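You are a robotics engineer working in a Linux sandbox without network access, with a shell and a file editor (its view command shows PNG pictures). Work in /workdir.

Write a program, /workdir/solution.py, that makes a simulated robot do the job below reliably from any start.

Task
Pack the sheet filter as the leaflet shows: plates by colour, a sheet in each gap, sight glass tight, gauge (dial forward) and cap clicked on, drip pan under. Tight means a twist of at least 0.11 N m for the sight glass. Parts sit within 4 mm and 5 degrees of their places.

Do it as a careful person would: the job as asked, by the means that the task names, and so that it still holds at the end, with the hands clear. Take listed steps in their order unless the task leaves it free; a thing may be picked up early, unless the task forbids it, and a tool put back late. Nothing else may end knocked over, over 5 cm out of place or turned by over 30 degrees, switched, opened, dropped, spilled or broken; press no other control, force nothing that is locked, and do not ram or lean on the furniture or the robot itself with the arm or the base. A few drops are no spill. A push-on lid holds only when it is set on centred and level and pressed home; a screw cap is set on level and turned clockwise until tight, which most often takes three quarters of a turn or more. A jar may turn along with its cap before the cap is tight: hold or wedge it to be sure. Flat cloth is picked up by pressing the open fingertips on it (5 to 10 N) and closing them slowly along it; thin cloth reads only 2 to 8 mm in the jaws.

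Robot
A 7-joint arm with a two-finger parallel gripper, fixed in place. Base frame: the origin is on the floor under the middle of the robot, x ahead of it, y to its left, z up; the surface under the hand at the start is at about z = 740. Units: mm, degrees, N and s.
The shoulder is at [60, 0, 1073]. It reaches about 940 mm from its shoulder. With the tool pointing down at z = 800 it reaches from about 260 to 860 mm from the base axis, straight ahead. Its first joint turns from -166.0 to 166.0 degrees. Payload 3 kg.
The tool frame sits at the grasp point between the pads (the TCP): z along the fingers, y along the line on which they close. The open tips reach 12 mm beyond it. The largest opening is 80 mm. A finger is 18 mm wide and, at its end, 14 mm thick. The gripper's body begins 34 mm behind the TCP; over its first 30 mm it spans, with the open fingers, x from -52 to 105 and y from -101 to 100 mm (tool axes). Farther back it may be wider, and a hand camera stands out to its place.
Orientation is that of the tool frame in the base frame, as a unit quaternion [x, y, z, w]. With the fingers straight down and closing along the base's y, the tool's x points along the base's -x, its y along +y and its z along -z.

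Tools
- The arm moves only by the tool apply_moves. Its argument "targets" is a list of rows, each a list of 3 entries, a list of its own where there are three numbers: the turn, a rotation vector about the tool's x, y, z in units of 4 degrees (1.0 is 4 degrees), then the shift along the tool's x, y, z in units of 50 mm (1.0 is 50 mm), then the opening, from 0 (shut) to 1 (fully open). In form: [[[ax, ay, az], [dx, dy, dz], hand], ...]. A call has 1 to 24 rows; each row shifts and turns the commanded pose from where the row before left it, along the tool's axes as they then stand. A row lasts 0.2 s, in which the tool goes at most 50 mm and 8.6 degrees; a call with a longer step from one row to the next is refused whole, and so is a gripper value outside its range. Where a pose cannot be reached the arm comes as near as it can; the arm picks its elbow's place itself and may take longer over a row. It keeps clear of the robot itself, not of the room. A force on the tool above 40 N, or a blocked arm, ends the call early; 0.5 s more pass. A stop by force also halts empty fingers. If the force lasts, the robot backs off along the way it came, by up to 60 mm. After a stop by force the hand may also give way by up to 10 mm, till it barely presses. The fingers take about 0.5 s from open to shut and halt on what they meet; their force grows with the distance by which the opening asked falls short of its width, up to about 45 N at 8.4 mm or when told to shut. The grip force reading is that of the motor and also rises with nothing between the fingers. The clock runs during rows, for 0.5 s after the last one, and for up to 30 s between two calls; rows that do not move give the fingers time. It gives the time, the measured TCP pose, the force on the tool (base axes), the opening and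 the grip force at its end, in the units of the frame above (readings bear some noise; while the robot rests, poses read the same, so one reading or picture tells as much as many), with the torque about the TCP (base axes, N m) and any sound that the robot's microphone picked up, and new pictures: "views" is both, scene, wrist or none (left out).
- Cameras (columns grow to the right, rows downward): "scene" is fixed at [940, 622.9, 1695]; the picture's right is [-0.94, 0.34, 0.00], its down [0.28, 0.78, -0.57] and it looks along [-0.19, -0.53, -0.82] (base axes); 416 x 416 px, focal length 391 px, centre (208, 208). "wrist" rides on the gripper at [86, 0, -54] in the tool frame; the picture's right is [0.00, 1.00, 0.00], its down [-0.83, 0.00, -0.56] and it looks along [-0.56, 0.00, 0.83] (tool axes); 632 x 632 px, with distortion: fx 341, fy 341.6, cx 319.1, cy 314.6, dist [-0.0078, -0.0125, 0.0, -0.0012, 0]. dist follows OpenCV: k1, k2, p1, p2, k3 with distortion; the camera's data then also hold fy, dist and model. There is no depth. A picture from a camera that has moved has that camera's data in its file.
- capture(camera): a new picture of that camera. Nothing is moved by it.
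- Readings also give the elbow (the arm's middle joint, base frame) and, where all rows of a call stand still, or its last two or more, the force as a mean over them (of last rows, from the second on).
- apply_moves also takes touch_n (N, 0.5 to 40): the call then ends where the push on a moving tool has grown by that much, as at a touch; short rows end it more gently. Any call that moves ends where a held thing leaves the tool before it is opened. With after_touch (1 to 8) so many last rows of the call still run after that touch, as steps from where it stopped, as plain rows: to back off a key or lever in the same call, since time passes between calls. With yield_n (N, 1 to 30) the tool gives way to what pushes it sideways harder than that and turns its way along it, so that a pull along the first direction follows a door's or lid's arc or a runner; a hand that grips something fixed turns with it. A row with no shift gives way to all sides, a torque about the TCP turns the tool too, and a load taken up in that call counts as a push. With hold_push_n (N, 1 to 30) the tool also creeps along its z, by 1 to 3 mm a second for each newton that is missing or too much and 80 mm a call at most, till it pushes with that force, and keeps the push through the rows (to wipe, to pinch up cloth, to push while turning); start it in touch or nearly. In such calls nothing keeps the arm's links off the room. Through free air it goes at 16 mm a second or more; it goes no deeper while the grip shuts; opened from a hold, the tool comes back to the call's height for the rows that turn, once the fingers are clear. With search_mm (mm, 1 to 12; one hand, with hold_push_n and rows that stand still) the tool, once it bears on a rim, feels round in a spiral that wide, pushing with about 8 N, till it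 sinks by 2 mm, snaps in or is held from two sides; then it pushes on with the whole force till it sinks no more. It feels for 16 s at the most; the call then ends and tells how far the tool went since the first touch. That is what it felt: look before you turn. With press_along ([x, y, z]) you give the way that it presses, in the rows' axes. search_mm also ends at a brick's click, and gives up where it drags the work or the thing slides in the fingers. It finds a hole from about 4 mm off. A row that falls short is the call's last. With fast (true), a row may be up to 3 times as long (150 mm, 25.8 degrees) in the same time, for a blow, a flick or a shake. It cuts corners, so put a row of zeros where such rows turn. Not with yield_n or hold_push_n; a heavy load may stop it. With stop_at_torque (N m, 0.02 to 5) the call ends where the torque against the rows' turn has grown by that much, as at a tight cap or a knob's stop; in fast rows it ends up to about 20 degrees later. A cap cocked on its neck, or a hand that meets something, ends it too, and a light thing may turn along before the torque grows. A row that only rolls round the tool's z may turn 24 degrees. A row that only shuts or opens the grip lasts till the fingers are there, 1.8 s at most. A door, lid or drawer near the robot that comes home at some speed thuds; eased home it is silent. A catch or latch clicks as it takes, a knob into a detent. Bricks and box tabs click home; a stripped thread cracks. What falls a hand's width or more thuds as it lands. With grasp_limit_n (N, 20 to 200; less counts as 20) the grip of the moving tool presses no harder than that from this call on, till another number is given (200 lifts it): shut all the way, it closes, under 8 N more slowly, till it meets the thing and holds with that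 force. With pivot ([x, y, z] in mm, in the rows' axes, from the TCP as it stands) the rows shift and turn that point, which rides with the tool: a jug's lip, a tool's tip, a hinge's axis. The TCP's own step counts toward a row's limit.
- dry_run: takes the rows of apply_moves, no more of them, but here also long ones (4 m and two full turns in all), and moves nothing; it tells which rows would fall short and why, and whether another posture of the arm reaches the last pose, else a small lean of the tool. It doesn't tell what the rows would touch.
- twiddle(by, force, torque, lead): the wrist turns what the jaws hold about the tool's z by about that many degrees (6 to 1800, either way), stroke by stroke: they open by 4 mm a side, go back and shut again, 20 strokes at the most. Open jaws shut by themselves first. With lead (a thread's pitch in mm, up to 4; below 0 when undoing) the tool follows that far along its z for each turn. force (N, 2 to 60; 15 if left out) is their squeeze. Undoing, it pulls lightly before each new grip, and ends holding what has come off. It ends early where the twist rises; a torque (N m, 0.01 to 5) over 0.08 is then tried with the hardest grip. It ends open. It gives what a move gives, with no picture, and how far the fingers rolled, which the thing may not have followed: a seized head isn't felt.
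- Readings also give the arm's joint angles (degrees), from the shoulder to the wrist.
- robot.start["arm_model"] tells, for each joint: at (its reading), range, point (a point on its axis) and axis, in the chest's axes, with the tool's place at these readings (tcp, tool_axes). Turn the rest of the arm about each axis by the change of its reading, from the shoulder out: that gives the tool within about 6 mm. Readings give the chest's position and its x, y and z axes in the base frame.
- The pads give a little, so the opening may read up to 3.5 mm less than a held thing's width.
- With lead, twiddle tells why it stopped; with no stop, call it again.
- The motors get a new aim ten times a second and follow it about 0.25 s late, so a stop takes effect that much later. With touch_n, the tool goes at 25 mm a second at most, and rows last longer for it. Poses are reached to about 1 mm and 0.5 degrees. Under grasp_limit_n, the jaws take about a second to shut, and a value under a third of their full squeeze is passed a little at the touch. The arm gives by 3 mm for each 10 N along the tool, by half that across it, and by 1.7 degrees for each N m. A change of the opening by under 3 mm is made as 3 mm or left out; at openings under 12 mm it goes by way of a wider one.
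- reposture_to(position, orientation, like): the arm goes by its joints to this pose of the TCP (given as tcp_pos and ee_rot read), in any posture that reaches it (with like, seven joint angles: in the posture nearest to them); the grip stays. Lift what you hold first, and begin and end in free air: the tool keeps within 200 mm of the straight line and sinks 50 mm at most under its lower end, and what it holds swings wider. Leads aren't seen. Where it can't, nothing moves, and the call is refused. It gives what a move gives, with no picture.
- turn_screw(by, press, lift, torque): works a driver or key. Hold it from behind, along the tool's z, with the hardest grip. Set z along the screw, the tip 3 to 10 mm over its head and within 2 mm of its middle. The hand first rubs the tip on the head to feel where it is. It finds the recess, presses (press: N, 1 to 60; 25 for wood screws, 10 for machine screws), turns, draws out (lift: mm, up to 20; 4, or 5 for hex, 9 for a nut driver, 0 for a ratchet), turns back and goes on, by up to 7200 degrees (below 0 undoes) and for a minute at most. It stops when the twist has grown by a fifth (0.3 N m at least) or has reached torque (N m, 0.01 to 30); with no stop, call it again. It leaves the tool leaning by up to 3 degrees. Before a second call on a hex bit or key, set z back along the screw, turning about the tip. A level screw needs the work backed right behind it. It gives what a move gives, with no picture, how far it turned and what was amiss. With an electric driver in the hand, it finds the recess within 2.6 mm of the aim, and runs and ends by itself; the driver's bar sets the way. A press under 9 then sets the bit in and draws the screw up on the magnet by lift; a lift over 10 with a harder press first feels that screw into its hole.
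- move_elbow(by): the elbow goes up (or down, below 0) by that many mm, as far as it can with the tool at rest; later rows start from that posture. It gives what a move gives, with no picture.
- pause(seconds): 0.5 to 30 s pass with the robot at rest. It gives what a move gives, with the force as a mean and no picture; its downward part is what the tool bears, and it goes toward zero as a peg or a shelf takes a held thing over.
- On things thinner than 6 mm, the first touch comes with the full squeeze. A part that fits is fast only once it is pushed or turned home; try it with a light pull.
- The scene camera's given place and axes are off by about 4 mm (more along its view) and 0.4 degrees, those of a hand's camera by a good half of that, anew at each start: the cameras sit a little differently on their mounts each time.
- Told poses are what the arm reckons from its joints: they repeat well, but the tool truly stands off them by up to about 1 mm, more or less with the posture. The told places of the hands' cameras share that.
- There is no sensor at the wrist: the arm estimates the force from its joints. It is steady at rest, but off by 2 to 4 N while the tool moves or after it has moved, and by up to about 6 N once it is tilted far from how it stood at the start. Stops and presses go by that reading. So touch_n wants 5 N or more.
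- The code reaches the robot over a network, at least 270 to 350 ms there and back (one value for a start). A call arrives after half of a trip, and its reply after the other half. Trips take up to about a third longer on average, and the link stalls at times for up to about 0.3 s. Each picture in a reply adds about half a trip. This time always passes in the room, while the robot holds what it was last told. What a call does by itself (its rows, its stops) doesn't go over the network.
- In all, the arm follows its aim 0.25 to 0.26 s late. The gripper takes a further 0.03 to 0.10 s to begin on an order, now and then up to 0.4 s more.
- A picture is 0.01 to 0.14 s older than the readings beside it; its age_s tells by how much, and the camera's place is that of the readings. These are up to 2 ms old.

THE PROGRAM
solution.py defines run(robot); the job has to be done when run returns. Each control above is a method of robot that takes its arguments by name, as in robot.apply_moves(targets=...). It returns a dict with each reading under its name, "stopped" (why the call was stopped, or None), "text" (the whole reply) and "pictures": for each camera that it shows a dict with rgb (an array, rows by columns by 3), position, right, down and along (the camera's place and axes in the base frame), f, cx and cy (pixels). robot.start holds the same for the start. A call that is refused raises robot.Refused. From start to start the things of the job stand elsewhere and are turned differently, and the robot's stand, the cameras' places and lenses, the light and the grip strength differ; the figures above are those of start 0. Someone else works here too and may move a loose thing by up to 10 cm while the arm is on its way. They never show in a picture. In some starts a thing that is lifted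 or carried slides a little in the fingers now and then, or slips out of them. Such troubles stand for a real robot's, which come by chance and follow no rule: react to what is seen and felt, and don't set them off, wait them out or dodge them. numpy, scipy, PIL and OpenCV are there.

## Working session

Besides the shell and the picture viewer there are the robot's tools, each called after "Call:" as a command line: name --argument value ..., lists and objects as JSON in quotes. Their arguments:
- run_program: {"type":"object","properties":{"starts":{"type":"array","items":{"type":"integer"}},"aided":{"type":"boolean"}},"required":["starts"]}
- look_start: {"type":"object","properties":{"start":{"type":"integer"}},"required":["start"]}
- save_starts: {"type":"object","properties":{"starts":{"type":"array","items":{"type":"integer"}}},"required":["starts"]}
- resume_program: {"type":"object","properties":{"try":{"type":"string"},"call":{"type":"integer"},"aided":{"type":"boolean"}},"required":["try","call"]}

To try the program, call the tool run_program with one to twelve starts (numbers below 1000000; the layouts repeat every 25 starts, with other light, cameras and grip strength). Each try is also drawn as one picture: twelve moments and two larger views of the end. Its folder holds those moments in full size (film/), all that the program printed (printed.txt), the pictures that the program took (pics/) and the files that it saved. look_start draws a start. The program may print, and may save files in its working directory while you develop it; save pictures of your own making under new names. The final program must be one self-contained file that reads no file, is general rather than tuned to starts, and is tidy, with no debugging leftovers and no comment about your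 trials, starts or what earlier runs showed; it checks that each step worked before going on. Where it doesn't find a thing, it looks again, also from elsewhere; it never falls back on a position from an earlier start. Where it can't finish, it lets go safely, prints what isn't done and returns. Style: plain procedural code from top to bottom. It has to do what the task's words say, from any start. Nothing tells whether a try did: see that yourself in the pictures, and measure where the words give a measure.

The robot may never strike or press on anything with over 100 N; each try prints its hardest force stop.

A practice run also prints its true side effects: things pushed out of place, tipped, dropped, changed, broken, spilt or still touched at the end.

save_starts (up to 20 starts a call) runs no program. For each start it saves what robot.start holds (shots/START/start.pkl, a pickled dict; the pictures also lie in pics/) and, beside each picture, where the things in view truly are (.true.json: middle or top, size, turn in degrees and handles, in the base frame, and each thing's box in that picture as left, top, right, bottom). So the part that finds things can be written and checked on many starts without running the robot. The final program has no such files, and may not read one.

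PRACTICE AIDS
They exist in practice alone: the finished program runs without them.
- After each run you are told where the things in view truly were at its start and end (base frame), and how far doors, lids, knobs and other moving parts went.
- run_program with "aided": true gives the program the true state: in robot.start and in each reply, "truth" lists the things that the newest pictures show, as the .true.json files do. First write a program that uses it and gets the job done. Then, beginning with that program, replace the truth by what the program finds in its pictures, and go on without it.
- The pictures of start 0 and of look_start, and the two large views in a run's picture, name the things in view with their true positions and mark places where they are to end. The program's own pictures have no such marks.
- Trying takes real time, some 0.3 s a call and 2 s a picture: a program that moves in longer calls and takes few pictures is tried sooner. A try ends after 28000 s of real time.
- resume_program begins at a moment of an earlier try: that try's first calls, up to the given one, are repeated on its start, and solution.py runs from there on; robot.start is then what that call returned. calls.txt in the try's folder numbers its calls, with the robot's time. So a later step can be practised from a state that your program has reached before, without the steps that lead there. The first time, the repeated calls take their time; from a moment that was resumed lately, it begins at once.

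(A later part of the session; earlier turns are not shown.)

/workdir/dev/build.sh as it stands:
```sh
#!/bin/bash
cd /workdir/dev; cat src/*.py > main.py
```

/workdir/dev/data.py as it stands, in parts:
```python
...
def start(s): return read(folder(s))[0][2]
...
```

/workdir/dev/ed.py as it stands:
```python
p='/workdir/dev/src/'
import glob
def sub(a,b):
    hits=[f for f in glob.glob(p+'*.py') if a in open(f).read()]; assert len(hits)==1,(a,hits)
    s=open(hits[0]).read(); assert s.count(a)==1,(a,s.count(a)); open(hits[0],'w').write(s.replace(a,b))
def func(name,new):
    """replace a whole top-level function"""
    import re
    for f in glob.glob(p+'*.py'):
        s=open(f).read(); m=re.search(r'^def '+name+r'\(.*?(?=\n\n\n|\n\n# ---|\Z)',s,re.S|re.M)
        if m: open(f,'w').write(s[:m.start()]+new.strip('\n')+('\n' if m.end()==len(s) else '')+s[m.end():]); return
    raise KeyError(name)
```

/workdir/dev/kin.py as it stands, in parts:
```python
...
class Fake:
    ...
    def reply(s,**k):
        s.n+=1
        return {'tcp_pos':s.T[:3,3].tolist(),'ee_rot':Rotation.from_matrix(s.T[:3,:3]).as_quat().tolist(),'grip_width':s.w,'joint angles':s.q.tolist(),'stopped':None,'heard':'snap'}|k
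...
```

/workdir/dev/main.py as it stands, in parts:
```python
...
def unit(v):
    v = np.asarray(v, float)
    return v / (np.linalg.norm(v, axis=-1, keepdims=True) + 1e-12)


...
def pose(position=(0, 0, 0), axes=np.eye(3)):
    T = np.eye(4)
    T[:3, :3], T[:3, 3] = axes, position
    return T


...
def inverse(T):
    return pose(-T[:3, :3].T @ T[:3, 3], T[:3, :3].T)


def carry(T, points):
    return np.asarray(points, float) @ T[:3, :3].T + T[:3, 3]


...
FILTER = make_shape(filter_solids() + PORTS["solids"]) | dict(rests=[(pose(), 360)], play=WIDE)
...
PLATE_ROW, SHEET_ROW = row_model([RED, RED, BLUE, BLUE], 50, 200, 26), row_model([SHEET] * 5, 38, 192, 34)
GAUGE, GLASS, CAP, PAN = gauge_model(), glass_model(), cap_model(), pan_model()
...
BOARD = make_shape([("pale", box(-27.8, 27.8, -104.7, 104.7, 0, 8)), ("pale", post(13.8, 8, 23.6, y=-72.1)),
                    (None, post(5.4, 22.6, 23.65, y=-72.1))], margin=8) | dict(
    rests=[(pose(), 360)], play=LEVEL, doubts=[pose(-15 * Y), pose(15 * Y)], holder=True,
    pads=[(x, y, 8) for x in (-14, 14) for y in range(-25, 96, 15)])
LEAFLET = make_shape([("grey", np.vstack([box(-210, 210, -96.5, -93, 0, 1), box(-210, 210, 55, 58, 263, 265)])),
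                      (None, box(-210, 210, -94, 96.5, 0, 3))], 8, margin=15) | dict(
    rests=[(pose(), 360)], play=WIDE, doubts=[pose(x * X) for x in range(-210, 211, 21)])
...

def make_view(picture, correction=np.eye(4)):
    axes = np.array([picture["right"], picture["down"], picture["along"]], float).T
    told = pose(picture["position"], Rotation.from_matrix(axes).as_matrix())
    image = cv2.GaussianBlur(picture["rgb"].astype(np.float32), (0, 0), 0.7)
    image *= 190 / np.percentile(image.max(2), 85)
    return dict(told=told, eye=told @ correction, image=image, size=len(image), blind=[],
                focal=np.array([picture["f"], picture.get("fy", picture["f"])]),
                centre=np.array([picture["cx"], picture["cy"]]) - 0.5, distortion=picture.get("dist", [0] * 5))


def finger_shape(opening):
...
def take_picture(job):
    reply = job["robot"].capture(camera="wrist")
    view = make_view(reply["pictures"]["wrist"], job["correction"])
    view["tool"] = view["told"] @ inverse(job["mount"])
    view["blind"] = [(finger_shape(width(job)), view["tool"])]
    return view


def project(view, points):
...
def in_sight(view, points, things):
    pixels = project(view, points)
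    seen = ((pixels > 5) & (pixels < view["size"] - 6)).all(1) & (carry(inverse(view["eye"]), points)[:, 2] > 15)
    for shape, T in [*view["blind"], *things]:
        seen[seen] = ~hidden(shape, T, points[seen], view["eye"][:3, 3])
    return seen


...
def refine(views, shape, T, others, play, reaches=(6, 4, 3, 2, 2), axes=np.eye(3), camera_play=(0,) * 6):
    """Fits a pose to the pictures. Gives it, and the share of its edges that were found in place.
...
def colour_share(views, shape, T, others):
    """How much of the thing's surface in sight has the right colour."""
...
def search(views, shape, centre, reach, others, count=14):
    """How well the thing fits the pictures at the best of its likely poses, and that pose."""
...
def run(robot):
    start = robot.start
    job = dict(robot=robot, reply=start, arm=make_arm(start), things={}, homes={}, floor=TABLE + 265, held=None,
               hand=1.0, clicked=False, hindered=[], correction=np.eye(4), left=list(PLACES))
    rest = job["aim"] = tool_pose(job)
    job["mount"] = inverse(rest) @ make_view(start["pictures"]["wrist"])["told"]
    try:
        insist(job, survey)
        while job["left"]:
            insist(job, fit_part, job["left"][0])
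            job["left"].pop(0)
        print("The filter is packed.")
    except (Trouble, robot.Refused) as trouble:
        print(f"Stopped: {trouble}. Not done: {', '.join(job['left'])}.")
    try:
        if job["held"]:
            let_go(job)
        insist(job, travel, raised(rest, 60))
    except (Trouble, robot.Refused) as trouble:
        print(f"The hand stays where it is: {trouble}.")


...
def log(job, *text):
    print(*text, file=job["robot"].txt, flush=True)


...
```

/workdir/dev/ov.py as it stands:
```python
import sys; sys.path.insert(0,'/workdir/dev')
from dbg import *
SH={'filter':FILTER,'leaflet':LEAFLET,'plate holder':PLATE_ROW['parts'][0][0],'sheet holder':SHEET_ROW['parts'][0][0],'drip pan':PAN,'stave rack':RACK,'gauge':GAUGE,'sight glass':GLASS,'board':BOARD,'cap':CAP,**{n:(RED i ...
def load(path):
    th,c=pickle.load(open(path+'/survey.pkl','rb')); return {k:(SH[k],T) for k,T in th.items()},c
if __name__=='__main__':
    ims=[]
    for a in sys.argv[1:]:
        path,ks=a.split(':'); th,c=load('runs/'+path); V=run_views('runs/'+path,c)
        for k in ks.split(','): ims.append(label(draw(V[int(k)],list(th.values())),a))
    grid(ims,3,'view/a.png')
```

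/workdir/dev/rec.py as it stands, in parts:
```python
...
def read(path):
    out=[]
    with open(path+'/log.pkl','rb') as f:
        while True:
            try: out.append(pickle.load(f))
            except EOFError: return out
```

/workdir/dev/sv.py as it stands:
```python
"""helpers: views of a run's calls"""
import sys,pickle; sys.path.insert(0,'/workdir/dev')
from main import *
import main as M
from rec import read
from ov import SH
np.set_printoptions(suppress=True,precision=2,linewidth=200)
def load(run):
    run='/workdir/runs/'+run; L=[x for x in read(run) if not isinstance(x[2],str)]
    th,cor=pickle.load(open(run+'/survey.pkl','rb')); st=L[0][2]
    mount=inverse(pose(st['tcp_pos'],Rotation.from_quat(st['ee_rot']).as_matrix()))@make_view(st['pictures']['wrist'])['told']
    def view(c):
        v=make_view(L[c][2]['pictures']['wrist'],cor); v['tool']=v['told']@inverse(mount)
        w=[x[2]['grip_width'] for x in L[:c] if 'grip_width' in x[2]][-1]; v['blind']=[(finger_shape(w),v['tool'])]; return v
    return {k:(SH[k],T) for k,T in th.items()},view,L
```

```bash
cd /workdir; cut -c1-150 runs/037_start1034/log.txt | head -30; cat dev/mont.py | head -20; ls runs/037_start1034/pics | head -30
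```

```text
  [1] 1.9 repos n0  [488.1, 248.5, 1143.7] F [-0.5, 0.2, 1.9] w 80.1 0.0 q [30, -10, 0, 118, 0, 75, 0]
  [2] capture wrist
  [3] 5.0 repos n0  [555.1, 1.1, 1143.9] F [3.2, 0.5, 1.0] w 80.1 0.1 q [1, -10, 0, 118, 0, 75, 0]
  [4] capture wrist
  [5] 7.4 repos n0  [488.3, -247.6, 1144.0] F [0.9, 0.1, 0.8] w 80.1 0.1 q [-29, -10, -1, 118, 0, 75, 0]
  [6] capture wrist
  [7] 14.0 repos n0  [307.5, -428.3, 1144.0] F [-1.0, -1.3, 0.4] w 80.1 0.0 q [-57, -10, -2, 118, 0, 75, 0]
  [8] capture wrist
  [9] 19.6 repos n0  [308.3, 428.8, 1143.9] F [-0.1, -0.9, 0.4] w 80.1 0.1 q [57, -10, 3, 118, 0, 75, 0]
  [10] capture wrist
  [11] 26.6 repos n0  [59.7, 494.5, 1143.8] F [-0.1, -0.9, 0.8] w 80.1 0.0 q [90, -10, 0, 118, 0, 75, 0]
  [12] capture wrist
  [13] 33.8 repos n0  [59.8, -495.7, 1144.2] F [2.1, 0.3, 1.2] w 80.1 0.0 q [-84, -10, -5, 118, -1, 75, 1]
  [14] capture wrist
  [15] 44.2 repos n0  [409.9, 350.1, 1143.6] F [0.2, -0.8, 0.2] w 80.1 0.1 q [42, -10, 3, 118, 0, 75, 0]
  [16] capture wrist
  [17] 47.4 repos n0  [538.1, 129.2, 1143.9] F [0.5, 1.4, 0.5] w 80.1 0.1 q [16, -10, -1, 118, 0, 75, 0]
  [18] capture wrist
  [19] 49.9 repos n0  [538.4, -127.9, 1144.3] F [0.2, 0.4, -0.5] w 80.1 0.1 q [-14, -10, 0, 118, 0, 75, 0]
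  [20] capture wrist
  [21] 53.1 repos n0  [411.0, -349.3, 1144.0] F [0.2, 0.0, 0.7] w 80.1 0.2 q [-43, -10, -2, 118, 0, 75, 0]
  [22] capture wrist
TROUBLE again: the filter is not to be seen
  [23] 63.6 apply n4 {'touch_n': 15} [410.4, -349.5, 1176.3] F [1.6, 0.1, -1.3] w 80.1 0.2 q [-43, -10, -2, 114, 0, 80, 0]
  [24] 66.7 repos n0  [489.0, 247.2, 1144.4] F [0.1, 0.0, 1.1] w 80.1 0.2 q [28, -10, 2, 118, 0, 75, 0]
  [25] capture wrist
  [26] 70.0 repos n0  [554.9, 0.8, 1144.0] F [-0.5, 0.4, 2.0] w 80.1 0.0 q [0, -10, 0, 118, 0, 75, 0]
  [27] capture wrist
  [28] 72.4 repos n0  [488.4, -247.4, 1144.0] F [-0.6, 0.0, 2.3] w 80.1 0.0 q [-28, -10, -2, 118, 0, 75, 0]
  [29] capture wrist
import sys,pickle,cv2,numpy as np
# usage: mont.py out cols size files...
out,cols,sz=sys.argv[1],int(sys.argv[2]),int(sys.argv[3])
ims=[]
for f in sys.argv[4:]:
    im=pickle.load(open(f,'rb'))['rgb'][:,:,::-1] if f.endswith('pkl') else cv2.imread(f)
    im=cv2.resize(np.ascontiguousarray(im),(sz,sz*im.shape[0]//im.shape[1]),interpolation=cv2.INTER_CUBIC if sz>im.shape[1] else cv2.INTER_AREA)
    cv2.putText(im,'/'.join(f.split('/')[-3:])[-34:],(3,14),0,0.45,(0,255,255),1); ims.append(im)
while len(ims)%cols: ims.append(ims[0]*0)
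cv2.imwrite(out,np.vstack([np.hstack(ims[i:i+cols]) for i in range(0,len(ims),cols)]))
000_scene.json
000_scene.png
000_wrist.json
000_wrist.png
002_wrist.json
002_wrist.png
005_wrist.json
005_wrist.png
007_wrist.json
007_wrist.png
010_wrist.json
010_wrist.png
013_wrist.json
013_wrist.png
016_wrist.json
016_wrist.png
019_wrist.json
019_wrist.png
022_wrist.json
022_wrist.png
024_wrist.json
024_wrist.png
027_wrist.json
027_wrist.png
029_wrist.json
029_wrist.png
033_wrist.json
033_wrist.png
036_wrist.json
036_wrist.png
```

```bash
cd /workdir; P=runs/037_start1034/pics; python3 dev/mont.py view/a.png 2 560 $P/000_scene.png $P/002_wrist.png $P/005_wrist.png $P/007_wrist.png; cat > /tmp/g1.py <<'EOF'
import sys; sys.path.insert(0,'/workdir/dev')
from sv import *
run='/workdir/runs/037_start1034'; L=[x for x in read(run) if not isinstance(x[2],str)]; st=L[0][2]
mount=inverse(pose(st['tcp_pos'],Rotation.from_quat(st['ee_rot']).as_matrix()))@make_view(st['pictures']['wrist'])['told']
def view(c):
    v=make_view(L[c][2]['pictures']['wrist']); v['tool']=v['told']@inverse(mount); v['blind']=[(finger_shape(80),v['tool'])]; return v
V=[view(c) for c in (2,4,6)]
th=pickle.load(open('/workdir/dev/surveys/9.pkl','rb'))[0] if __import__('os').path.exists('/workdir/dev/surveys/9.pkl') else pickle.load(open('/workdir/dev/surveys/84.pkl','rb'))[0]
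F=th['filter']; print(F)
if __name__=='__main__':
  print(refine(V,FILTER,F,[],FILTER['play'],(10,7,4,3,2))[1],colour_share(V,FILTER,F,[]))
  for v in V:
    P=carry(F,FILTER['spots']); N=FILTER['normals']@F[:3,:3].T; f=((unit(v['eye'][:3,3]-P)*N).sum(1)>0.15)&in_sight(v,P,[(FILTER,F)])
    c,r=np.round(project(v,P[f])).astype(int).T; im=v['image']; R,G,B=np.moveaxis(np.log(im+3),2,0)
    wood=(np.abs(G-R+0.35)<0.25)&(np.abs(B-G+0.35)<0.27)&(R>4.1); wood[len(im)*2//3:]=False
    g0,b0=np.median((G-R)[wood]),np.median((B-G)[wood])
    print(wood.mean(),g0,b0,'green',np.percentile((G-R)[r,c]-g0,[10,50,90]),'blue',np.percentile((B-G)[r,c]-b0,[10,50,90]))
EOF
python3 /tmp/g1.py
```

```text
[[ -0.     1.     0.   662.41]
 [ -1.    -0.     0.    64.88]
 [  0.     0.     1.   740.  ]
 [  0.     0.     0.     1.  ]]
0.5377656851757376 0.11728258345737197
0.20661502563691717 -0.5149336 -0.42701387 green [-0.1   0.23  0.35] blue [-0.44 -0.11  0.02]
0.24959942316936387 -0.45635366 -0.38554204 green [-0.27  0.15  0.29] blue [-0.5  -0.15  0.  ]
0.19334091091171288 -0.46752167 -0.40321255 green [-0.25  0.19  0.33] blue [-0.36 -0.16 -0.1 ]
```

View /workdir/view/a.png

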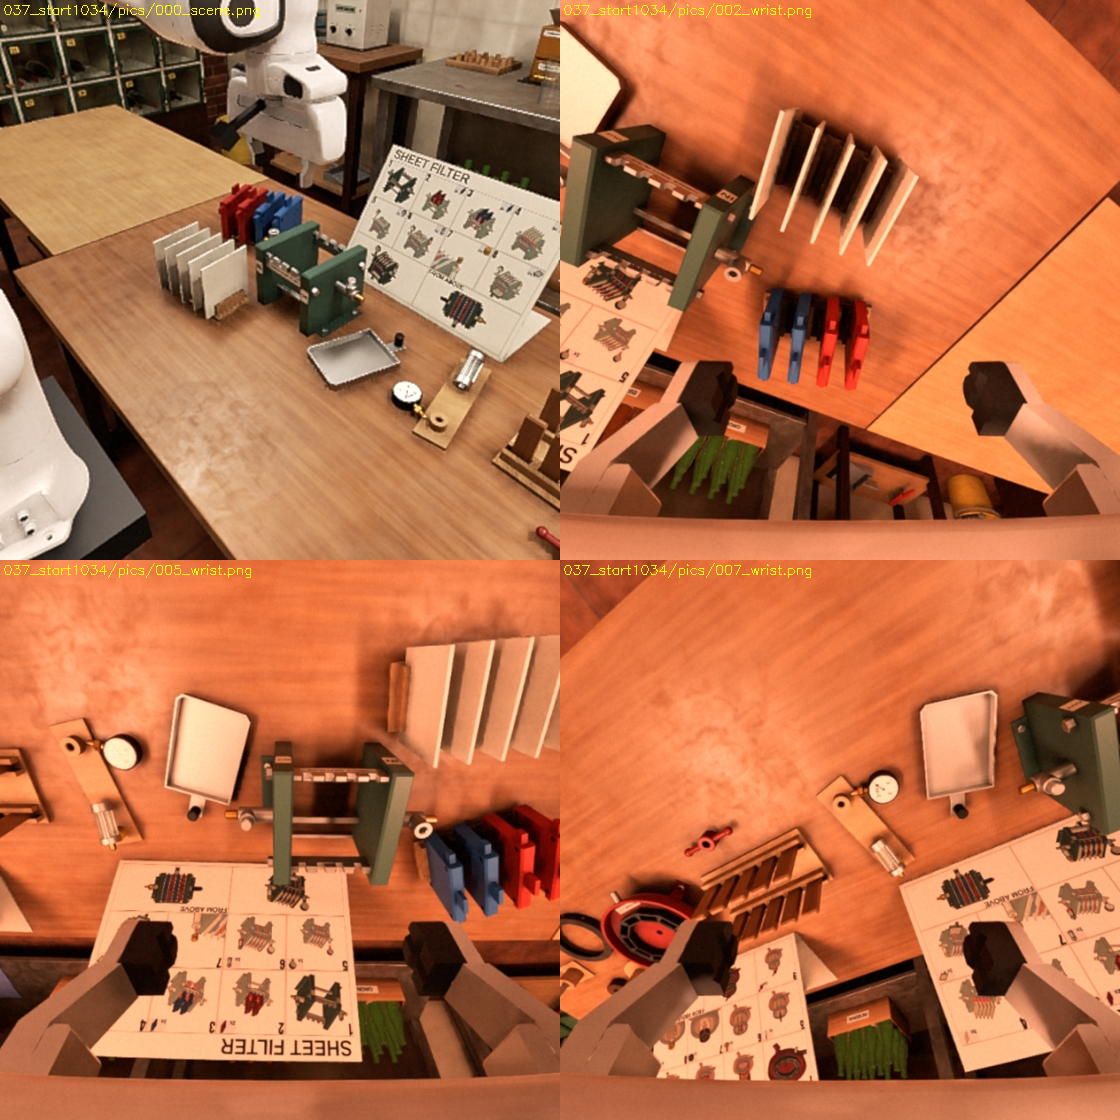

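```bash
cd /workdir; cat > dev/cast.py <<'EOF'
import sys,glob,os,json; sys.path.insert(0,'/workdir/dev')
from main import *
seen={}
for d in sorted(glob.glob('/workdir/runs/*_start*'))+sorted(glob.glob('/workdir/shots/*')):
    s=int(os.path.basename(d).split('start')[-1].split('_')[0]); P=sorted(glob.glob(d+'/pics/*wrist.png'))
    if P and len(P)>=len(seen.get(s,[])): seen[s]=P
rows=[]
for s,P in seen.items():
    o=[]
    for p in P[:4]:
        im=cv2.GaussianBlur(cv2.imread(p)[:,:,::-1].astype(np.float32),(0,0),0.7)[:380:3,::3]; clip=(im[...,0]>250).mean()
        im*=190/np.percentile(im.max(2),85); r,g,b=np.moveaxis(np.log(im+3),2,0); k=r>4.1
        o.append((np.median((g-r)[k]),np.median((b-g)[k]),clip))
    o=np.array(o); rows.append((s,o))
rows.sort(key=lambda x:x[1][:,0].mean())
for s,o in rows[:10]+rows[-6:]: print(s,o[:,0].round(2),o[:,1].round(2),o[:,2].round(2))
print(len(rows)); rows.sort(key=lambda x:x[1][:,1].mean())
for s,o in rows[:6]+rows[-6:]: print(s,o[:,0].round(2),o[:,1].round(2),o[:,2].round(2))
A=np.array([o.mean(0) for s,o in rows]); print(A.mean(0),A.std(0)); print(np.percentile([np.ptp(o[:,:2],axis=0) for s,o in rows],[50,90,100],axis=0))
EOF
python3 dev/cast.py
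```

```text
1034 [-0.64 -0.65 -0.63 -0.66] [-0.51 -0.55 -0.51 -0.54] [0.13 0.29 0.22 0.18]
82 [-0.31 -0.43 -0.27 -0.24] [-0.3  -0.33 -0.29 -0.24] [0. 0. 0. 0.]
5 [-0.29 -0.43 -0.27 -0.21] [-0.29 -0.3  -0.26 -0.2 ] [0.   0.   0.01 0.  ]
11 [-0.32 -0.37 -0.29 -0.19] [-0.28 -0.3  -0.28 -0.23] [0. 0. 0. 0.]
14 [-0.32 -0.29 -0.27 -0.29] [-0.31 -0.28 -0.25 -0.27] [0.   0.   0.01 0.  ]
48 [-0.29 -0.28 -0.28 -0.31] [-0.28 -0.3  -0.28 -0.29] [0.   0.   0.   0.02]
95 [-0.28 -0.28 -0.28 -0.31] [-0.29 -0.32 -0.27 -0.31] [0.   0.   0.01 0.  ]
1048 [-0.28 -0.28 -0.27 -0.31] [-0.31 -0.34 -0.31 -0.34] [0. 0. 0. 0.]
17 [-0.24 -0.25 -0.31 -0.33] [-0.26 -0.27 -0.34 -0.36] [0.   0.01 0.01 0.  ]
2 [-0.27 -0.3  -0.28 -0.27] [-0.33 -0.32 -0.26 -0.27] [0.   0.   0.   0.01]
83 [-0.16 -0.13 -0.2  -0.18] [-0.19 -0.17 -0.24 -0.25] [0. 0. 0. 0.]
53 [-0.16 -0.16 -0.2  -0.15] [-0.23 -0.19 -0.25 -0.23] [0. 0. 0. 0.]
49 [-0.17 -0.16 -0.19 -0.13] [-0.15 -0.13 -0.19 -0.18] [0.   0.01 0.   0.  ]
42 [-0.03 -0.11 -0.23 -0.26] [-0.12 -0.15 -0.22 -0.28] [0. 0. 0. 0.]
0 [-0.07 -0.17 -0.13 -0.12] [-0.1  -0.17 -0.12 -0.11] [0.   0.   0.03 0.  ]
1044 [-0.11 -0.13 -0.1  -0.14] [-0.21 -0.2  -0.19 -0.23] [0. 0. 0. 0.]
90
1034 [-0.64 -0.65 -0.63 -0.66] [-0.51 -0.55 -0.51 -0.54] [0.13 0.29 0.22 0.18]
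1006 [-0.2  -0.28 -0.34 -0.28] [-0.25 -0.35 -0.4  -0.35] [0.   0.03 0.   0.  ]
1048 [-0.28 -0.28 -0.27 -0.31] [-0.31 -0.34 -0.31 -0.34] [0. 0. 0. 0.]
12 [-0.26 -0.2  -0.27 -0.3 ] [-0.32 -0.27 -0.35 -0.36] [0. 0. 0. 0.]
15 [-0.11 -0.25 -0.32 -0.33] [-0.22 -0.3  -0.38 -0.39] [0.   0.03 0.04 0.02]
27 [-0.29 -0.26 -0.25 -0.29] [-0.32 -0.33 -0.29 -0.34] [0. 0. 0. 0.]
68 [-0.02 -0.33 -0.24 -0.14] [-0.09 -0.25 -0.23 -0.14] [0. 0. 0. 0.]
40 [-0.21 -0.12 -0.22 -0.23] [-0.18 -0.12 -0.18 -0.23] [0. 0. 0. 0.]
49 [-0.17 -0.16 -0.19 -0.13] [-0.15 -0.13 -0.19 -0.18] [0.   0.01 0.   0.  ]
1047 [-0.21 -0.29 -0.23 -0.1 ] [-0.19 -0.18 -0.18 -0.11] [0. 0. 0. 0.]
62 [-0.22 -0.34 -0.2  -0.09] [-0.17 -0.2  -0.18 -0.09] [0.04 0.05 0.01 0.29]
0 [-0.07 -0.17 -0.13 -0.12] [-0.1  -0.17 -0.12 -0.11] [0.   0.   0.03 0.  ]
[-0.2373658  -0.25400081  0.01160484] [0.05787033 0.05191775 0.0344306 ]
[[0.09210885 0.08673298]
 [0.22349997 0.13372236]
 [0.30788398 0.16677523]]
```

```bash
cd /workdir; python3 dev/mont.py view/a.png 3 400 runs/037_start1034/pics/000_wrist.png runs/031_start84/pics/000_wrist.png runs/031_start84/pics/005_wrist.png runs/037_start1034/pics/013_wrist.png runs/037_start1034/pics/016_wrist.png runs/037_start1034/pics/036_wrist.png; cat runs/037_start1034/pics/005_wrist.json; ls runs/031_start84/pics | head -12
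```

```text
{"position": [472.6, 0.6, 1203.2], "right": [-0.0034, 1.0, 0.0005], "down": [0.8562, 0.0027, 0.5166], "along": [0.5166, 0.0023, -0.8562], "f": 341.0, "cx": 319.1, "cy": 314.6, "fy": 341.6, "dist": [-0.0078, -0.0125, 0.0, -0.0012, 0], "model": "radial", "age_s": 0.04}000_scene.json
000_scene.png
000_wrist.json
000_wrist.png
002_wrist.json
002_wrist.png
004_wrist.json
004_wrist.png
007_wrist.json
007_wrist.png
010_wrist.json
010_wrist.png[ WARN:0@0.036] global loadsave.cpp:275 findDecoder imread_('runs/031_start84/pics/005_wrist.png'): can't open/read file: check file path/integrity
Traceback (most recent call last):
  File "/workdir/dev/mont.py", line 7, in <module>
    im=cv2.resize(np.ascontiguousarray(im),(sz,sz*im.shape[0]//im.shape[1]),interpolation=cv2.INTER_CUBIC if sz>im.shape[1] else cv2.INTER_AREA)
                                                  ^^^^^^^^
AttributeError: 'NoneType' object has no attribute 'shape'
```

```bash
cd /workdir; python3 dev/mont.py view/a.png 3 400 runs/037_start1034/pics/000_wrist.png runs/031_start84/pics/000_wrist.png runs/031_start84/pics/004_wrist.png runs/037_start1034/pics/013_wrist.png runs/037_start1034/pics/016_wrist.png runs/037_start1034/pics/036_wrist.png
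```

```text
(no output)
```

View /workdir/view/a.png

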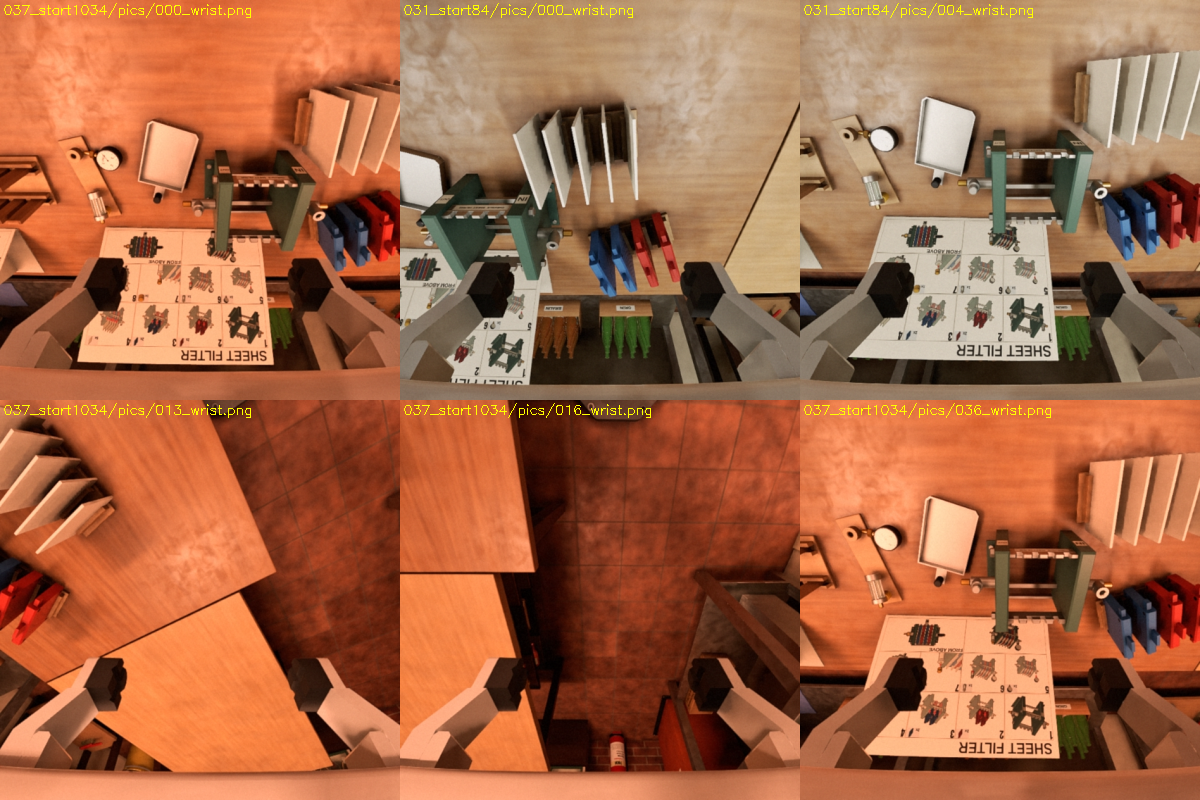

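Call:
save_starts --starts '[2000,2001,2002,2003,2004,2005,2006,2007,2008,2009,2010,2011,2012,2013,2014,2015,2016,2017,2018,2019]'

```text
shots/2000: start.pkl, pics/000_scene.true.json, pics/000_wrist.true.json
shots/2001: start.pkl, pics/000_scene.true.json, pics/000_wrist.true.json
shots/2002: start.pkl, pics/000_scene.true.json, pics/000_wrist.true.json
shots/2003: start.pkl, pics/000_scene.true.json, pics/000_wrist.true.json
shots/2004: start.pkl, pics/000_scene.true.json, pics/000_wrist.true.json
shots/2005: start.pkl, pics/000_scene.true.json, pics/000_wrist.true.json
shots/2006: start.pkl, pics/000_scene.true.json, pics/000_wrist.true.json
shots/2007: start.pkl, pics/000_scene.true.json, pics/000_wrist.true.json
shots/2008: start.pkl, pics/000_scene.true.json, pics/000_wrist.true.json
shots/2009: start.pkl, pics/000_scene.true.json, pics/000_wrist.true.json
shots/2010: start.pkl, pics/000_scene.true.json, pics/000_wrist.true.json
shots/2011: start.pkl, pics/000_scene.true.json, pics/000_wrist.true.json
shots/2012: start.pkl, pics/000_scene.true.json, pics/000_wrist.true.json
shots/2013: start.pkl, pics/000_scene.true.json, pics/000_wrist.true.json
shots/2014: start.pkl, pics/000_scene.true.json, pics/000_wrist.true.json
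shots/2015: start.pkl, pics/000_scene.true.json, pics/000_wrist.true.json
shots/2016: start.pkl, pics/000_scene.true.json, pics/000_wrist.true.json
shots/2017: start.pkl, pics/000_scene.true.json, pics/000_wrist.true.json
shots/2018: start.pkl, pics/000_scene.true.json, pics/000_wrist.true.json
shots/2019: start.pkl, pics/000_scene.true.json, pics/000_wrist.true.json
```

Call:
save_starts --starts '[2020,2021,2022,2023,2024,2025,2026,2027,2028,2029,2030,2031,2032,2033,2034,2035,2036,2037,2038,2039]'

```text
shots/2020: start.pkl, pics/000_scene.true.json, pics/000_wrist.true.json
shots/2021: start.pkl, pics/000_scene.true.json, pics/000_wrist.true.json
shots/2022: start.pkl, pics/000_scene.true.json, pics/000_wrist.true.json
shots/2023: start.pkl, pics/000_scene.true.json, pics/000_wrist.true.json
shots/2024: start.pkl, pics/000_scene.true.json, pics/000_wrist.true.json
shots/2025: start.pkl, pics/000_scene.true.json, pics/000_wrist.true.json
shots/2026: start.pkl, pics/000_scene.true.json, pics/000_wrist.true.json
shots/2027: start.pkl, pics/000_scene.true.json, pics/000_wrist.true.json
shots/2028: start.pkl, pics/000_scene.true.json, pics/000_wrist.true.json
shots/2029: start.pkl, pics/000_scene.true.json, pics/000_wrist.true.json
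shots/2030: start.pkl, pics/000_scene.true.json, pics/000_wrist.true.json
shots/2031: start.pkl, pics/000_scene.true.json, pics/000_wrist.true.json
shots/2032: start.pkl, pics/000_scene.true.json, pics/000_wrist.true.json
shots/2033: start.pkl, pics/000_scene.true.json, pics/000_wrist.true.json
shots/2034: start.pkl, pics/000_scene.true.json, pics/000_wrist.true.json
shots/2035: start.pkl, pics/000_scene.true.json, pics/000_wrist.true.json
shots/2036: start.pkl, pics/000_scene.true.json, pics/000_wrist.true.json
shots/2037: start.pkl, pics/000_scene.true.json, pics/000_wrist.true.json
shots/2038: start.pkl, pics/000_scene.true.json, pics/000_wrist.true.json
shots/2039: start.pkl, pics/000_scene.true.json, pics/000_wrist.true.json
```

Call:
save_starts --starts '[2040,2041,2042,2043,2044,2045,2046,2047,2048,2049,2050,2051,2052,2053,2054,2055,2056,2057,2058,2059]'

```text
shots/2040: start.pkl, pics/000_scene.true.json, pics/000_wrist.true.json
shots/2041: start.pkl, pics/000_scene.true.json, pics/000_wrist.true.json
shots/2042: start.pkl, pics/000_scene.true.json, pics/000_wrist.true.json
shots/2043: start.pkl, pics/000_scene.true.json, pics/000_wrist.true.json
shots/2044: start.pkl, pics/000_scene.true.json, pics/000_wrist.true.json
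shots/2045: start.pkl, pics/000_scene.true.json, pics/000_wrist.true.json
shots/2046: start.pkl, pics/000_scene.true.json, pics/000_wrist.true.json
shots/2047: start.pkl, pics/000_scene.true.json, pics/000_wrist.true.json
shots/2048: start.pkl, pics/000_scene.true.json, pics/000_wrist.true.json
shots/2049: start.pkl, pics/000_scene.true.json, pics/000_wrist.true.json
shots/2050: start.pkl, pics/000_scene.true.json, pics/000_wrist.true.json
shots/2051: start.pkl, pics/000_scene.true.json, pics/000_wrist.true.json
shots/2052: start.pkl, pics/000_scene.true.json, pics/000_wrist.true.json
shots/2053: start.pkl, pics/000_scene.true.json, pics/000_wrist.true.json
shots/2054: start.pkl, pics/000_scene.true.json, pics/000_wrist.true.json
shots/2055: start.pkl, pics/000_scene.true.json, pics/000_wrist.true.json
shots/2056: start.pkl, pics/000_scene.true.json, pics/000_wrist.true.json
shots/2057: start.pkl, pics/000_scene.true.json, pics/000_wrist.true.json
shots/2058: start.pkl, pics/000_scene.true.json, pics/000_wrist.true.json
shots/2059: start.pkl, pics/000_scene.true.json, pics/000_wrist.true.json
```

Call:
save_starts --starts '[2060,2061,2062,2063,2064,2065,2066,2067,2068,2069,2070,2071,2072,2073,2074,2075,2076,2077,2078,2079]'

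```text
shots/2060: start.pkl, pics/000_scene.true.json, pics/000_wrist.true.json
shots/2061: start.pkl, pics/000_scene.true.json, pics/000_wrist.true.json
shots/2062: start.pkl, pics/000_scene.true.json, pics/000_wrist.true.json
shots/2063: start.pkl, pics/000_scene.true.json, pics/000_wrist.true.json
shots/2064: start.pkl, pics/000_scene.true.json, pics/000_wrist.true.json
shots/2065: start.pkl, pics/000_scene.true.json, pics/000_wrist.true.json
shots/2066: start.pkl, pics/000_scene.true.json, pics/000_wrist.true.json
shots/2067: start.pkl, pics/000_scene.true.json, pics/000_wrist.true.json
shots/2068: start.pkl, pics/000_scene.true.json, pics/000_wrist.true.json
shots/2069: start.pkl, pics/000_scene.true.json, pics/000_wrist.true.json
shots/2070: start.pkl, pics/000_scene.true.json, pics/000_wrist.true.json
shots/2071: start.pkl, pics/000_scene.true.json, pics/000_wrist.true.json
shots/2072: start.pkl, pics/000_scene.true.json, pics/000_wrist.true.json
shots/2073: start.pkl, pics/000_scene.true.json, pics/000_wrist.true.json
shots/2074: start.pkl, pics/000_scene.true.json, pics/000_wrist.true.json
shots/2075: start.pkl, pics/000_scene.true.json, pics/000_wrist.true.json
shots/2076: start.pkl, pics/000_scene.true.json, pics/000_wrist.true.json
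shots/2077: start.pkl, pics/000_scene.true.json, pics/000_wrist.true.json
shots/2078: start.pkl, pics/000_scene.true.json, pics/000_wrist.true.json
shots/2079: start.pkl, pics/000_scene.true.json, pics/000_wrist.true.json
```

Call:
save_starts --starts '[2080,2081,2082,2083,2084,2085,2086,2087,2088,2089,2090,2091,2092,2093,2094,2095,2096,2097,2098,2099]'

```text
shots/2080: start.pkl, pics/000_scene.true.json, pics/000_wrist.true.json
shots/2081: start.pkl, pics/000_scene.true.json, pics/000_wrist.true.json
shots/2082: start.pkl, pics/000_scene.true.json, pics/000_wrist.true.json
shots/2083: start.pkl, pics/000_scene.true.json, pics/000_wrist.true.json
shots/2084: start.pkl, pics/000_scene.true.json, pics/000_wrist.true.json
shots/2085: start.pkl, pics/000_scene.true.json, pics/000_wrist.true.json
shots/2086: start.pkl, pics/000_scene.true.json, pics/000_wrist.true.json
shots/2087: start.pkl, pics/000_scene.true.json, pics/000_wrist.true.json
shots/2088: start.pkl, pics/000_scene.true.json, pics/000_wrist.true.json
shots/2089: start.pkl, pics/000_scene.true.json, pics/000_wrist.true.json
shots/2090: start.pkl, pics/000_scene.true.json, pics/000_wrist.true.json
shots/2091: start.pkl, pics/000_scene.true.json, pics/000_wrist.true.json
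shots/2092: start.pkl, pics/000_scene.true.json, pics/000_wrist.true.json
shots/2093: start.pkl, pics/000_scene.true.json, pics/000_wrist.true.json
shots/2094: start.pkl, pics/000_scene.true.json, pics/000_wrist.true.json
shots/2095: start.pkl, pics/000_scene.true.json, pics/000_wrist.true.json
shots/2096: start.pkl, pics/000_scene.true.json, pics/000_wrist.true.json
shots/2097: start.pkl, pics/000_scene.true.json, pics/000_wrist.true.json
shots/2098: start.pkl, pics/000_scene.true.json, pics/000_wrist.true.json
shots/2099: start.pkl, pics/000_scene.true.json, pics/000_wrist.true.json
```

```bash
cd /workdir; cat > dev/cast2.py <<'EOF'
import sys,glob,os,json; sys.path.insert(0,'/workdir/dev')
from main import *
seen={}
for d in sorted(glob.glob('/workdir/runs/*_start*'))+sorted(glob.glob('/workdir/shots/*')):
    s=int(os.path.basename(d).split('start')[-1].split('_')[0]); p=d+'/pics/000_wrist.png'
    if os.path.exists(p) and s not in seen: seen[s]=p
rows=[]; T=[]
for s,p in seen.items():
    raw=cv2.imread(p); im=cv2.GaussianBlur(raw[:,:,::-1].astype(np.float32),(0,0),0.7); p85=np.percentile(im.max(2),85); im*=190/p85
    r,g,b=np.moveaxis(np.log(im+3),2,0); k=r>4.1; k[380:]=False
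    h=np.s_[600:625,150:480]
    rows.append((s,np.median((g-r)[k]),np.median((b-g)[k]),np.median((g-r)[h]),np.median((b-g)[h]),p85))
    t=cv2.resize(raw,(80,80),interpolation=cv2.INTER_AREA); cv2.putText(t,str(s),(1,10),0,0.35,(0,255,255),1); T.append(t)
A=np.array(rows); np.set_printoptions(suppress=True,precision=2,linewidth=200)
print(len(A),np.percentile(A[:,1:],[0,2,10,50,90,98,100],axis=0))
for c in (3,4): o=np.argsort(A[:,c]); print(A[o[:4]]); print(A[o[-4:]])
T=[T[i] for i in np.argsort(A[:,3]+A[:,4])]
while len(T)%16: T.append(T[0]*0)
cv2.imwrite('/workdir/view/a.png',np.vstack([np.hstack(T[i:i+16]) for i in range(0,len(T),16)]))
EOF
python3 dev/cast2.py
```

```text
190 [[ -0.64  -0.51  -0.57  -0.69 147.86]
 [ -0.32  -0.33  -0.37  -0.45 161.62]
 [ -0.28  -0.3   -0.27  -0.27 174.33]
 [ -0.23  -0.24  -0.15  -0.17 196.55]
 [ -0.16  -0.18  -0.1   -0.1  219.03]
 [ -0.06  -0.11  -0.04  -0.05 239.42]
 [ -0.02  -0.09  -0.02  -0.04 254.35]]
[[1034.     -0.64   -0.51   -0.57   -0.41  250.6 ]
 [1048.     -0.28   -0.31   -0.48   -0.69  173.08]
 [2084.     -0.24   -0.26   -0.4    -0.62  184.67]
 [2025.     -0.31   -0.3    -0.38   -0.33  185.05]]
[[1047.     -0.21   -0.19   -0.04   -0.04  178.91]
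 [  68.     -0.02   -0.09   -0.03   -0.04  150.18]
 [  87.     -0.21   -0.3    -0.03   -0.14  159.7 ]
 [1044.     -0.11   -0.21   -0.02   -0.1   184.37]]
[[1048.     -0.28   -0.31   -0.48   -0.69  173.08]
 [2084.     -0.24   -0.26   -0.4    -0.62  184.67]
 [1027.     -0.18   -0.24   -0.28   -0.54  201.77]
 [  73.     -0.27   -0.28   -0.28   -0.46  147.86]]
[[  47.     -0.26   -0.21   -0.04   -0.05  231.79]
 [2001.     -0.19   -0.16   -0.05   -0.05  168.08]
 [  68.     -0.02   -0.09   -0.03   -0.04  150.18]
 [1047.     -0.21   -0.19   -0.04   -0.04  178.91]]
```

View /workdir/view/a.png

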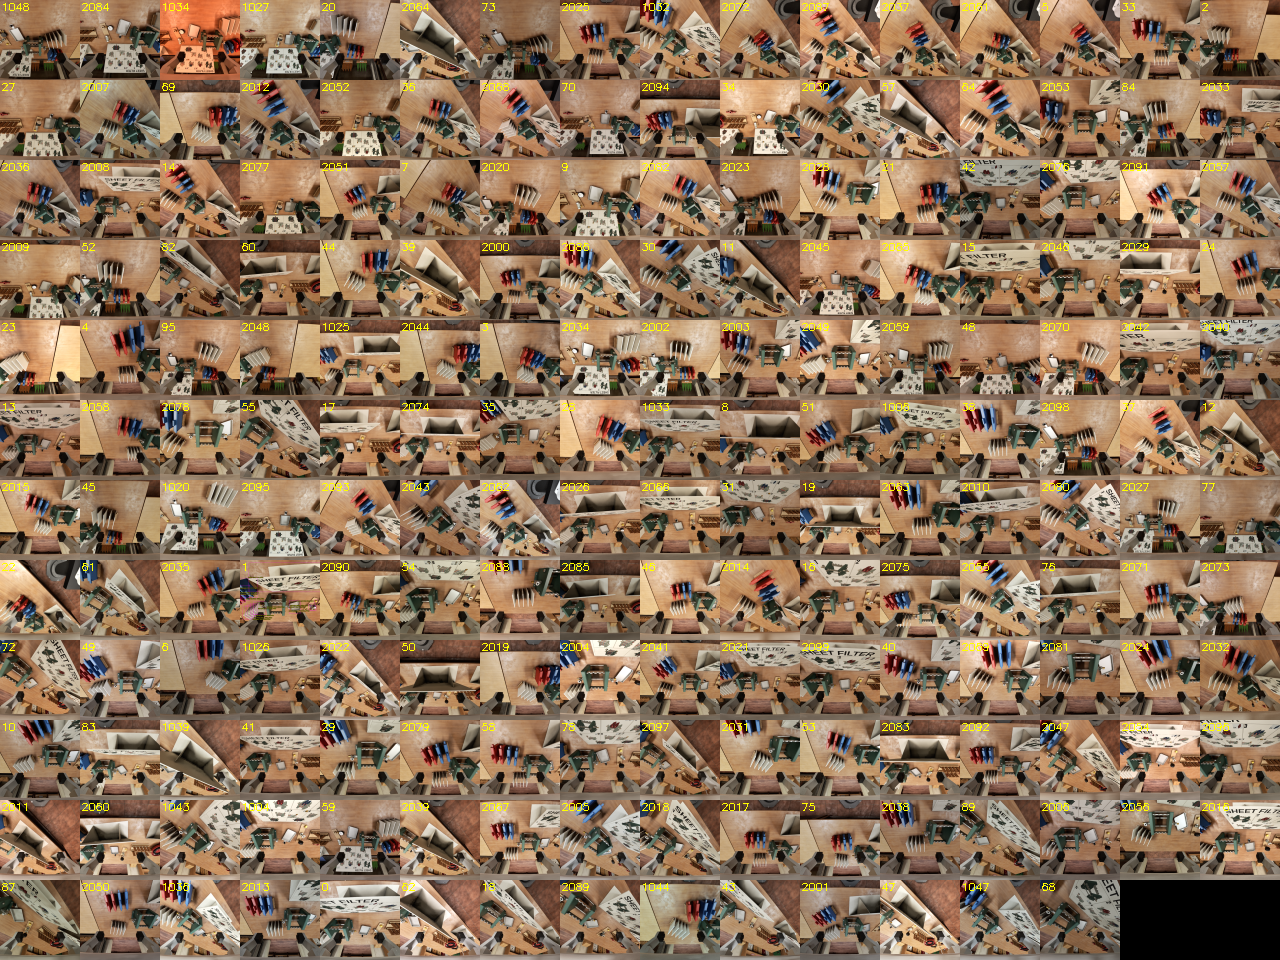

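```bash
cd /workdir && cat > /tmp/e.py <<'EOF'
import sys,re; sys.path.insert(0,'/workdir/dev')
from ed import *
sub('''def make_view(picture, correction=np.eye(4)):''','''def white_balance(picture):
    """Gains for red, green and blue that undo a strong colour cast, from a picture that shows much of the table."""
    tones = np.log(picture["rgb"][:len(picture["rgb"]) * 3 // 5] + 3.0).reshape(-1, 3)
    hue = np.median(np.diff(tones[tones.max(1) > np.percentile(tones.max(1), 20)]), 0)
    return np.ones(3) if np.abs(hue + 0.18).max() < 0.21 else np.exp(-np.r_[0, np.cumsum(hue + 0.25)])


def make_view(picture, correction=np.eye(4), balance=1):''')
sub('''cv2.GaussianBlur(picture["rgb"].astype(np.float32), (0, 0), 0.7)''','''cv2.GaussianBlur((picture["rgb"] * balance).astype(np.float32), (0, 0), 0.7)''')
sub('''make_view(reply["pictures"]["wrist"], job["correction"])''','''make_view(reply["pictures"]["wrist"], job["correction"], job["balance"])''')
sub('''    job["mount"] = inverse(rest) @ make_view(start["pictures"]["wrist"])["told"]
''','''    job["mount"] = inverse(rest) @ make_view(start["pictures"]["wrist"])["told"]
    job["balance"] = white_balance(start["pictures"]["wrist"])
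''')
EOF
python3 /tmp/e.py; dev/build.sh; cat > /tmp/g2.py <<'EOF'
import glob,os
exec(open('/tmp/g1.py').read().split("V=[view")[0].replace("['wrist']); v['tool']","['wrist'],balance=white_balance(st['pictures']['wrist'])); v['tool']"))
for p in glob.glob('/workdir/shots/*/pics/000_wrist.png')+glob.glob('/workdir/runs/03*/pics/000_wrist.png'):
    b=white_balance(dict(rgb=cv2.imread(p)[:,:,::-1]))
    if (b!=1).any(): print(p,b)
V=[view(c) for c in (2,4,6)]
r,F=search(V,FILTER,np.array([460,0,740.]),750,[]); print(r,F[:3,3])
known=[(FILTER,F)]
for n,S in (('leaflet',LEAFLET),('plates',PLATE_ROW),('sheets',SHEET_ROW),('pan',PAN),('gauge',GAUGE),('glass',GLASS),('board',BOARD),('cap',CAP)):
    r,T=search(V,S,F[:3,3]-(300*Y if S in [GAUGE,GLASS,BOARD,CAP] and 0 else 0),450,known) if n in('leaflet','plates','sheets','pan') else search(V,S,F[:3,3]-320*Y,230,known); print(n,round(r,2),T is not None and carry(T,S['middle']).round()); known+=[(S,T)] if T is not None and n!='board' else []
cv2.imwrite('/workdir/view/a.png',np.hstack([np.clip(v['image'][:,:,::-1],0,255) for v in V[:2]]))
EOF
sed -i 's/-(300\*Y if S in \[GAUGE,GLASS,BOARD,CAP\] and 0 else 0)//' /tmp/g2.py; python3 /tmp/g2.py
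```

```text
/workdir/runs/037_start1034/pics/000_wrist.png [1.   1.47 1.91]
0.21072794058824712 [1087.56  -62.93  740.  ]
leaflet 0.5 [905. -96. 872.]
plates 0.05 [805. 283. 813.]
sheets 0.07 [ 647. -126.  810.]
pan 0.22 [1090.  386.  754.]
gauge 0.38 [1195. -492.  760.]
glass 0.46 [ 948. -569.  765.]
board 0.19 [1024. -604.  752.]
cap 0.0 False[ WARN:0@27.360] global loadsave.cpp:1063 imwrite_ Unsupported depth image for selected encoder is fallbacked to CV_8U.
```

View /workdir/view/a.png

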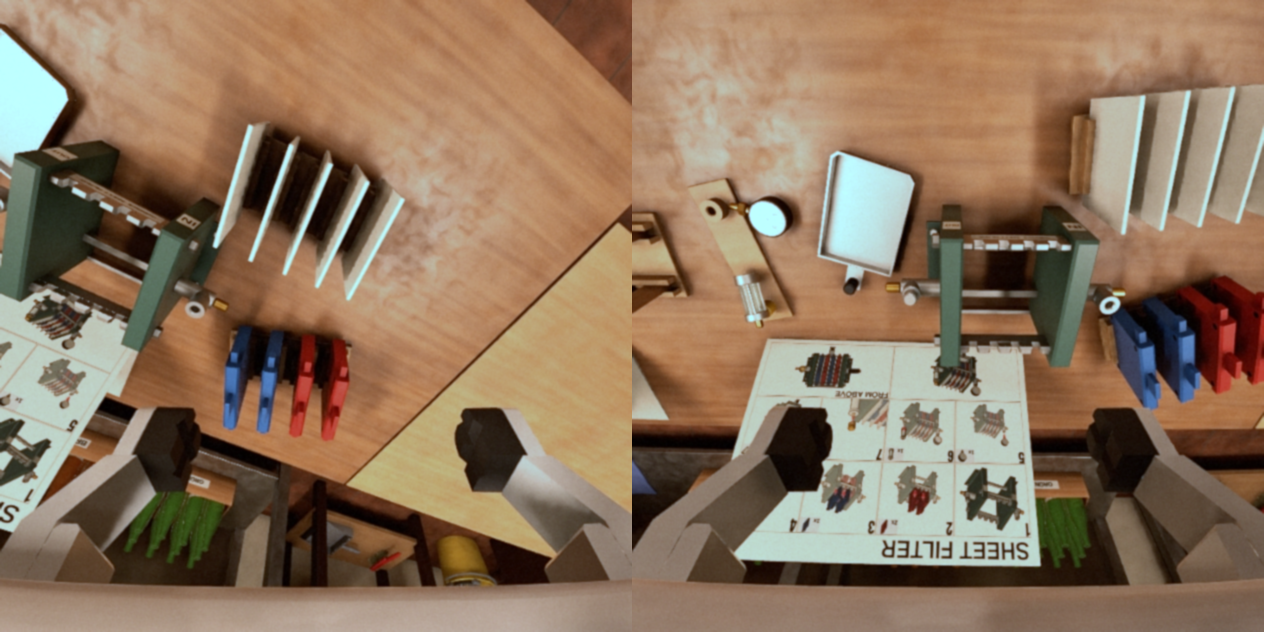

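```bash
cd /workdir && cat > /tmp/e.py <<'EOF'
import sys,re; sys.path.insert(0,'/workdir/dev')
from ed import *
func('white_balance','''def white_balance(picture):
    """Curves for red, green and blue that undo a strong colour cast, from a picture that shows much of the table.
    Black and white stay as they are."""
    pixels, tones = picture["rgb"][:len(picture["rgb"]) * 3 // 5].reshape(-1, 3), np.arange(256.0)[:, None]
    seen = np.median(pixels[pixels.max(1) > np.percentile(pixels.max(1), 20)], 0).clip(1, 254)
    wanted = seen if np.abs(np.diff(np.log(seen)) + 0.18).max() < 0.22 else np.array([180, 140, 110])
    gain = wanted * (255 - seen) / (seen * (255 - wanted))
    return (255 * gain * tones / (255 + (gain - 1) * tones)).astype(np.float32)
''')
sub('correction=np.eye(4), balance=1):','correction=np.eye(4), balance=None):')
sub('''cv2.GaussianBlur((picture["rgb"] * balance).astype(np.float32), (0, 0), 0.7)''','''cv2.GaussianBlur((white_balance(picture) if balance is None else balance)[picture["rgb"], np.arange(3)], (0, 0), 0.7)''')
EOF
python3 /tmp/e.py; dev/build.sh; sed -i 's/if (b!=1).any(): print(p,b)/if abs(b[100]-100).max()>.1: print(p,b[::50])/' /tmp/g2.py; python3 /tmp/g2.py
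```

```text
/workdir/shots/2011/pics/000_wrist.png [[  0.     0.     0.  ]
 [ 69.9   78.58  75.41]
 [127.43 137.93 134.18]
 [175.61 184.34 181.28]
 [216.54 221.62 219.88]
 [251.75 252.24 252.07]]
/workdir/runs/037_start1034/pics/000_wrist.png [[  0.     0.     0.  ]
 [ 12.73  62.36  81.56]
 [ 31.11 117.62 141.36]
 [ 60.   166.95 187.08]
 [112.   211.23 223.17]
 [233.33 251.21 252.38]]
0.5366493282058895 [657.22  67.94 740.  ]
leaflet 0.16 [ 510. -365.  872.]
plates 0.52 [761. 344. 813.]
sheets 0.32 [504. 280. 810.]
pan 0.16 [967.   3. 754.]
gauge 0.4 [ 848. -194.  760.]
glass 0.27 [ 630. -123.  777.]
board 0.23 [ 673. -296.  752.]
cap 0.17 [ 712. -289.  758.][ WARN:0@30.596] global loadsave.cpp:1063 imwrite_ Unsupported depth image for selected encoder is fallbacked to CV_8U.
```

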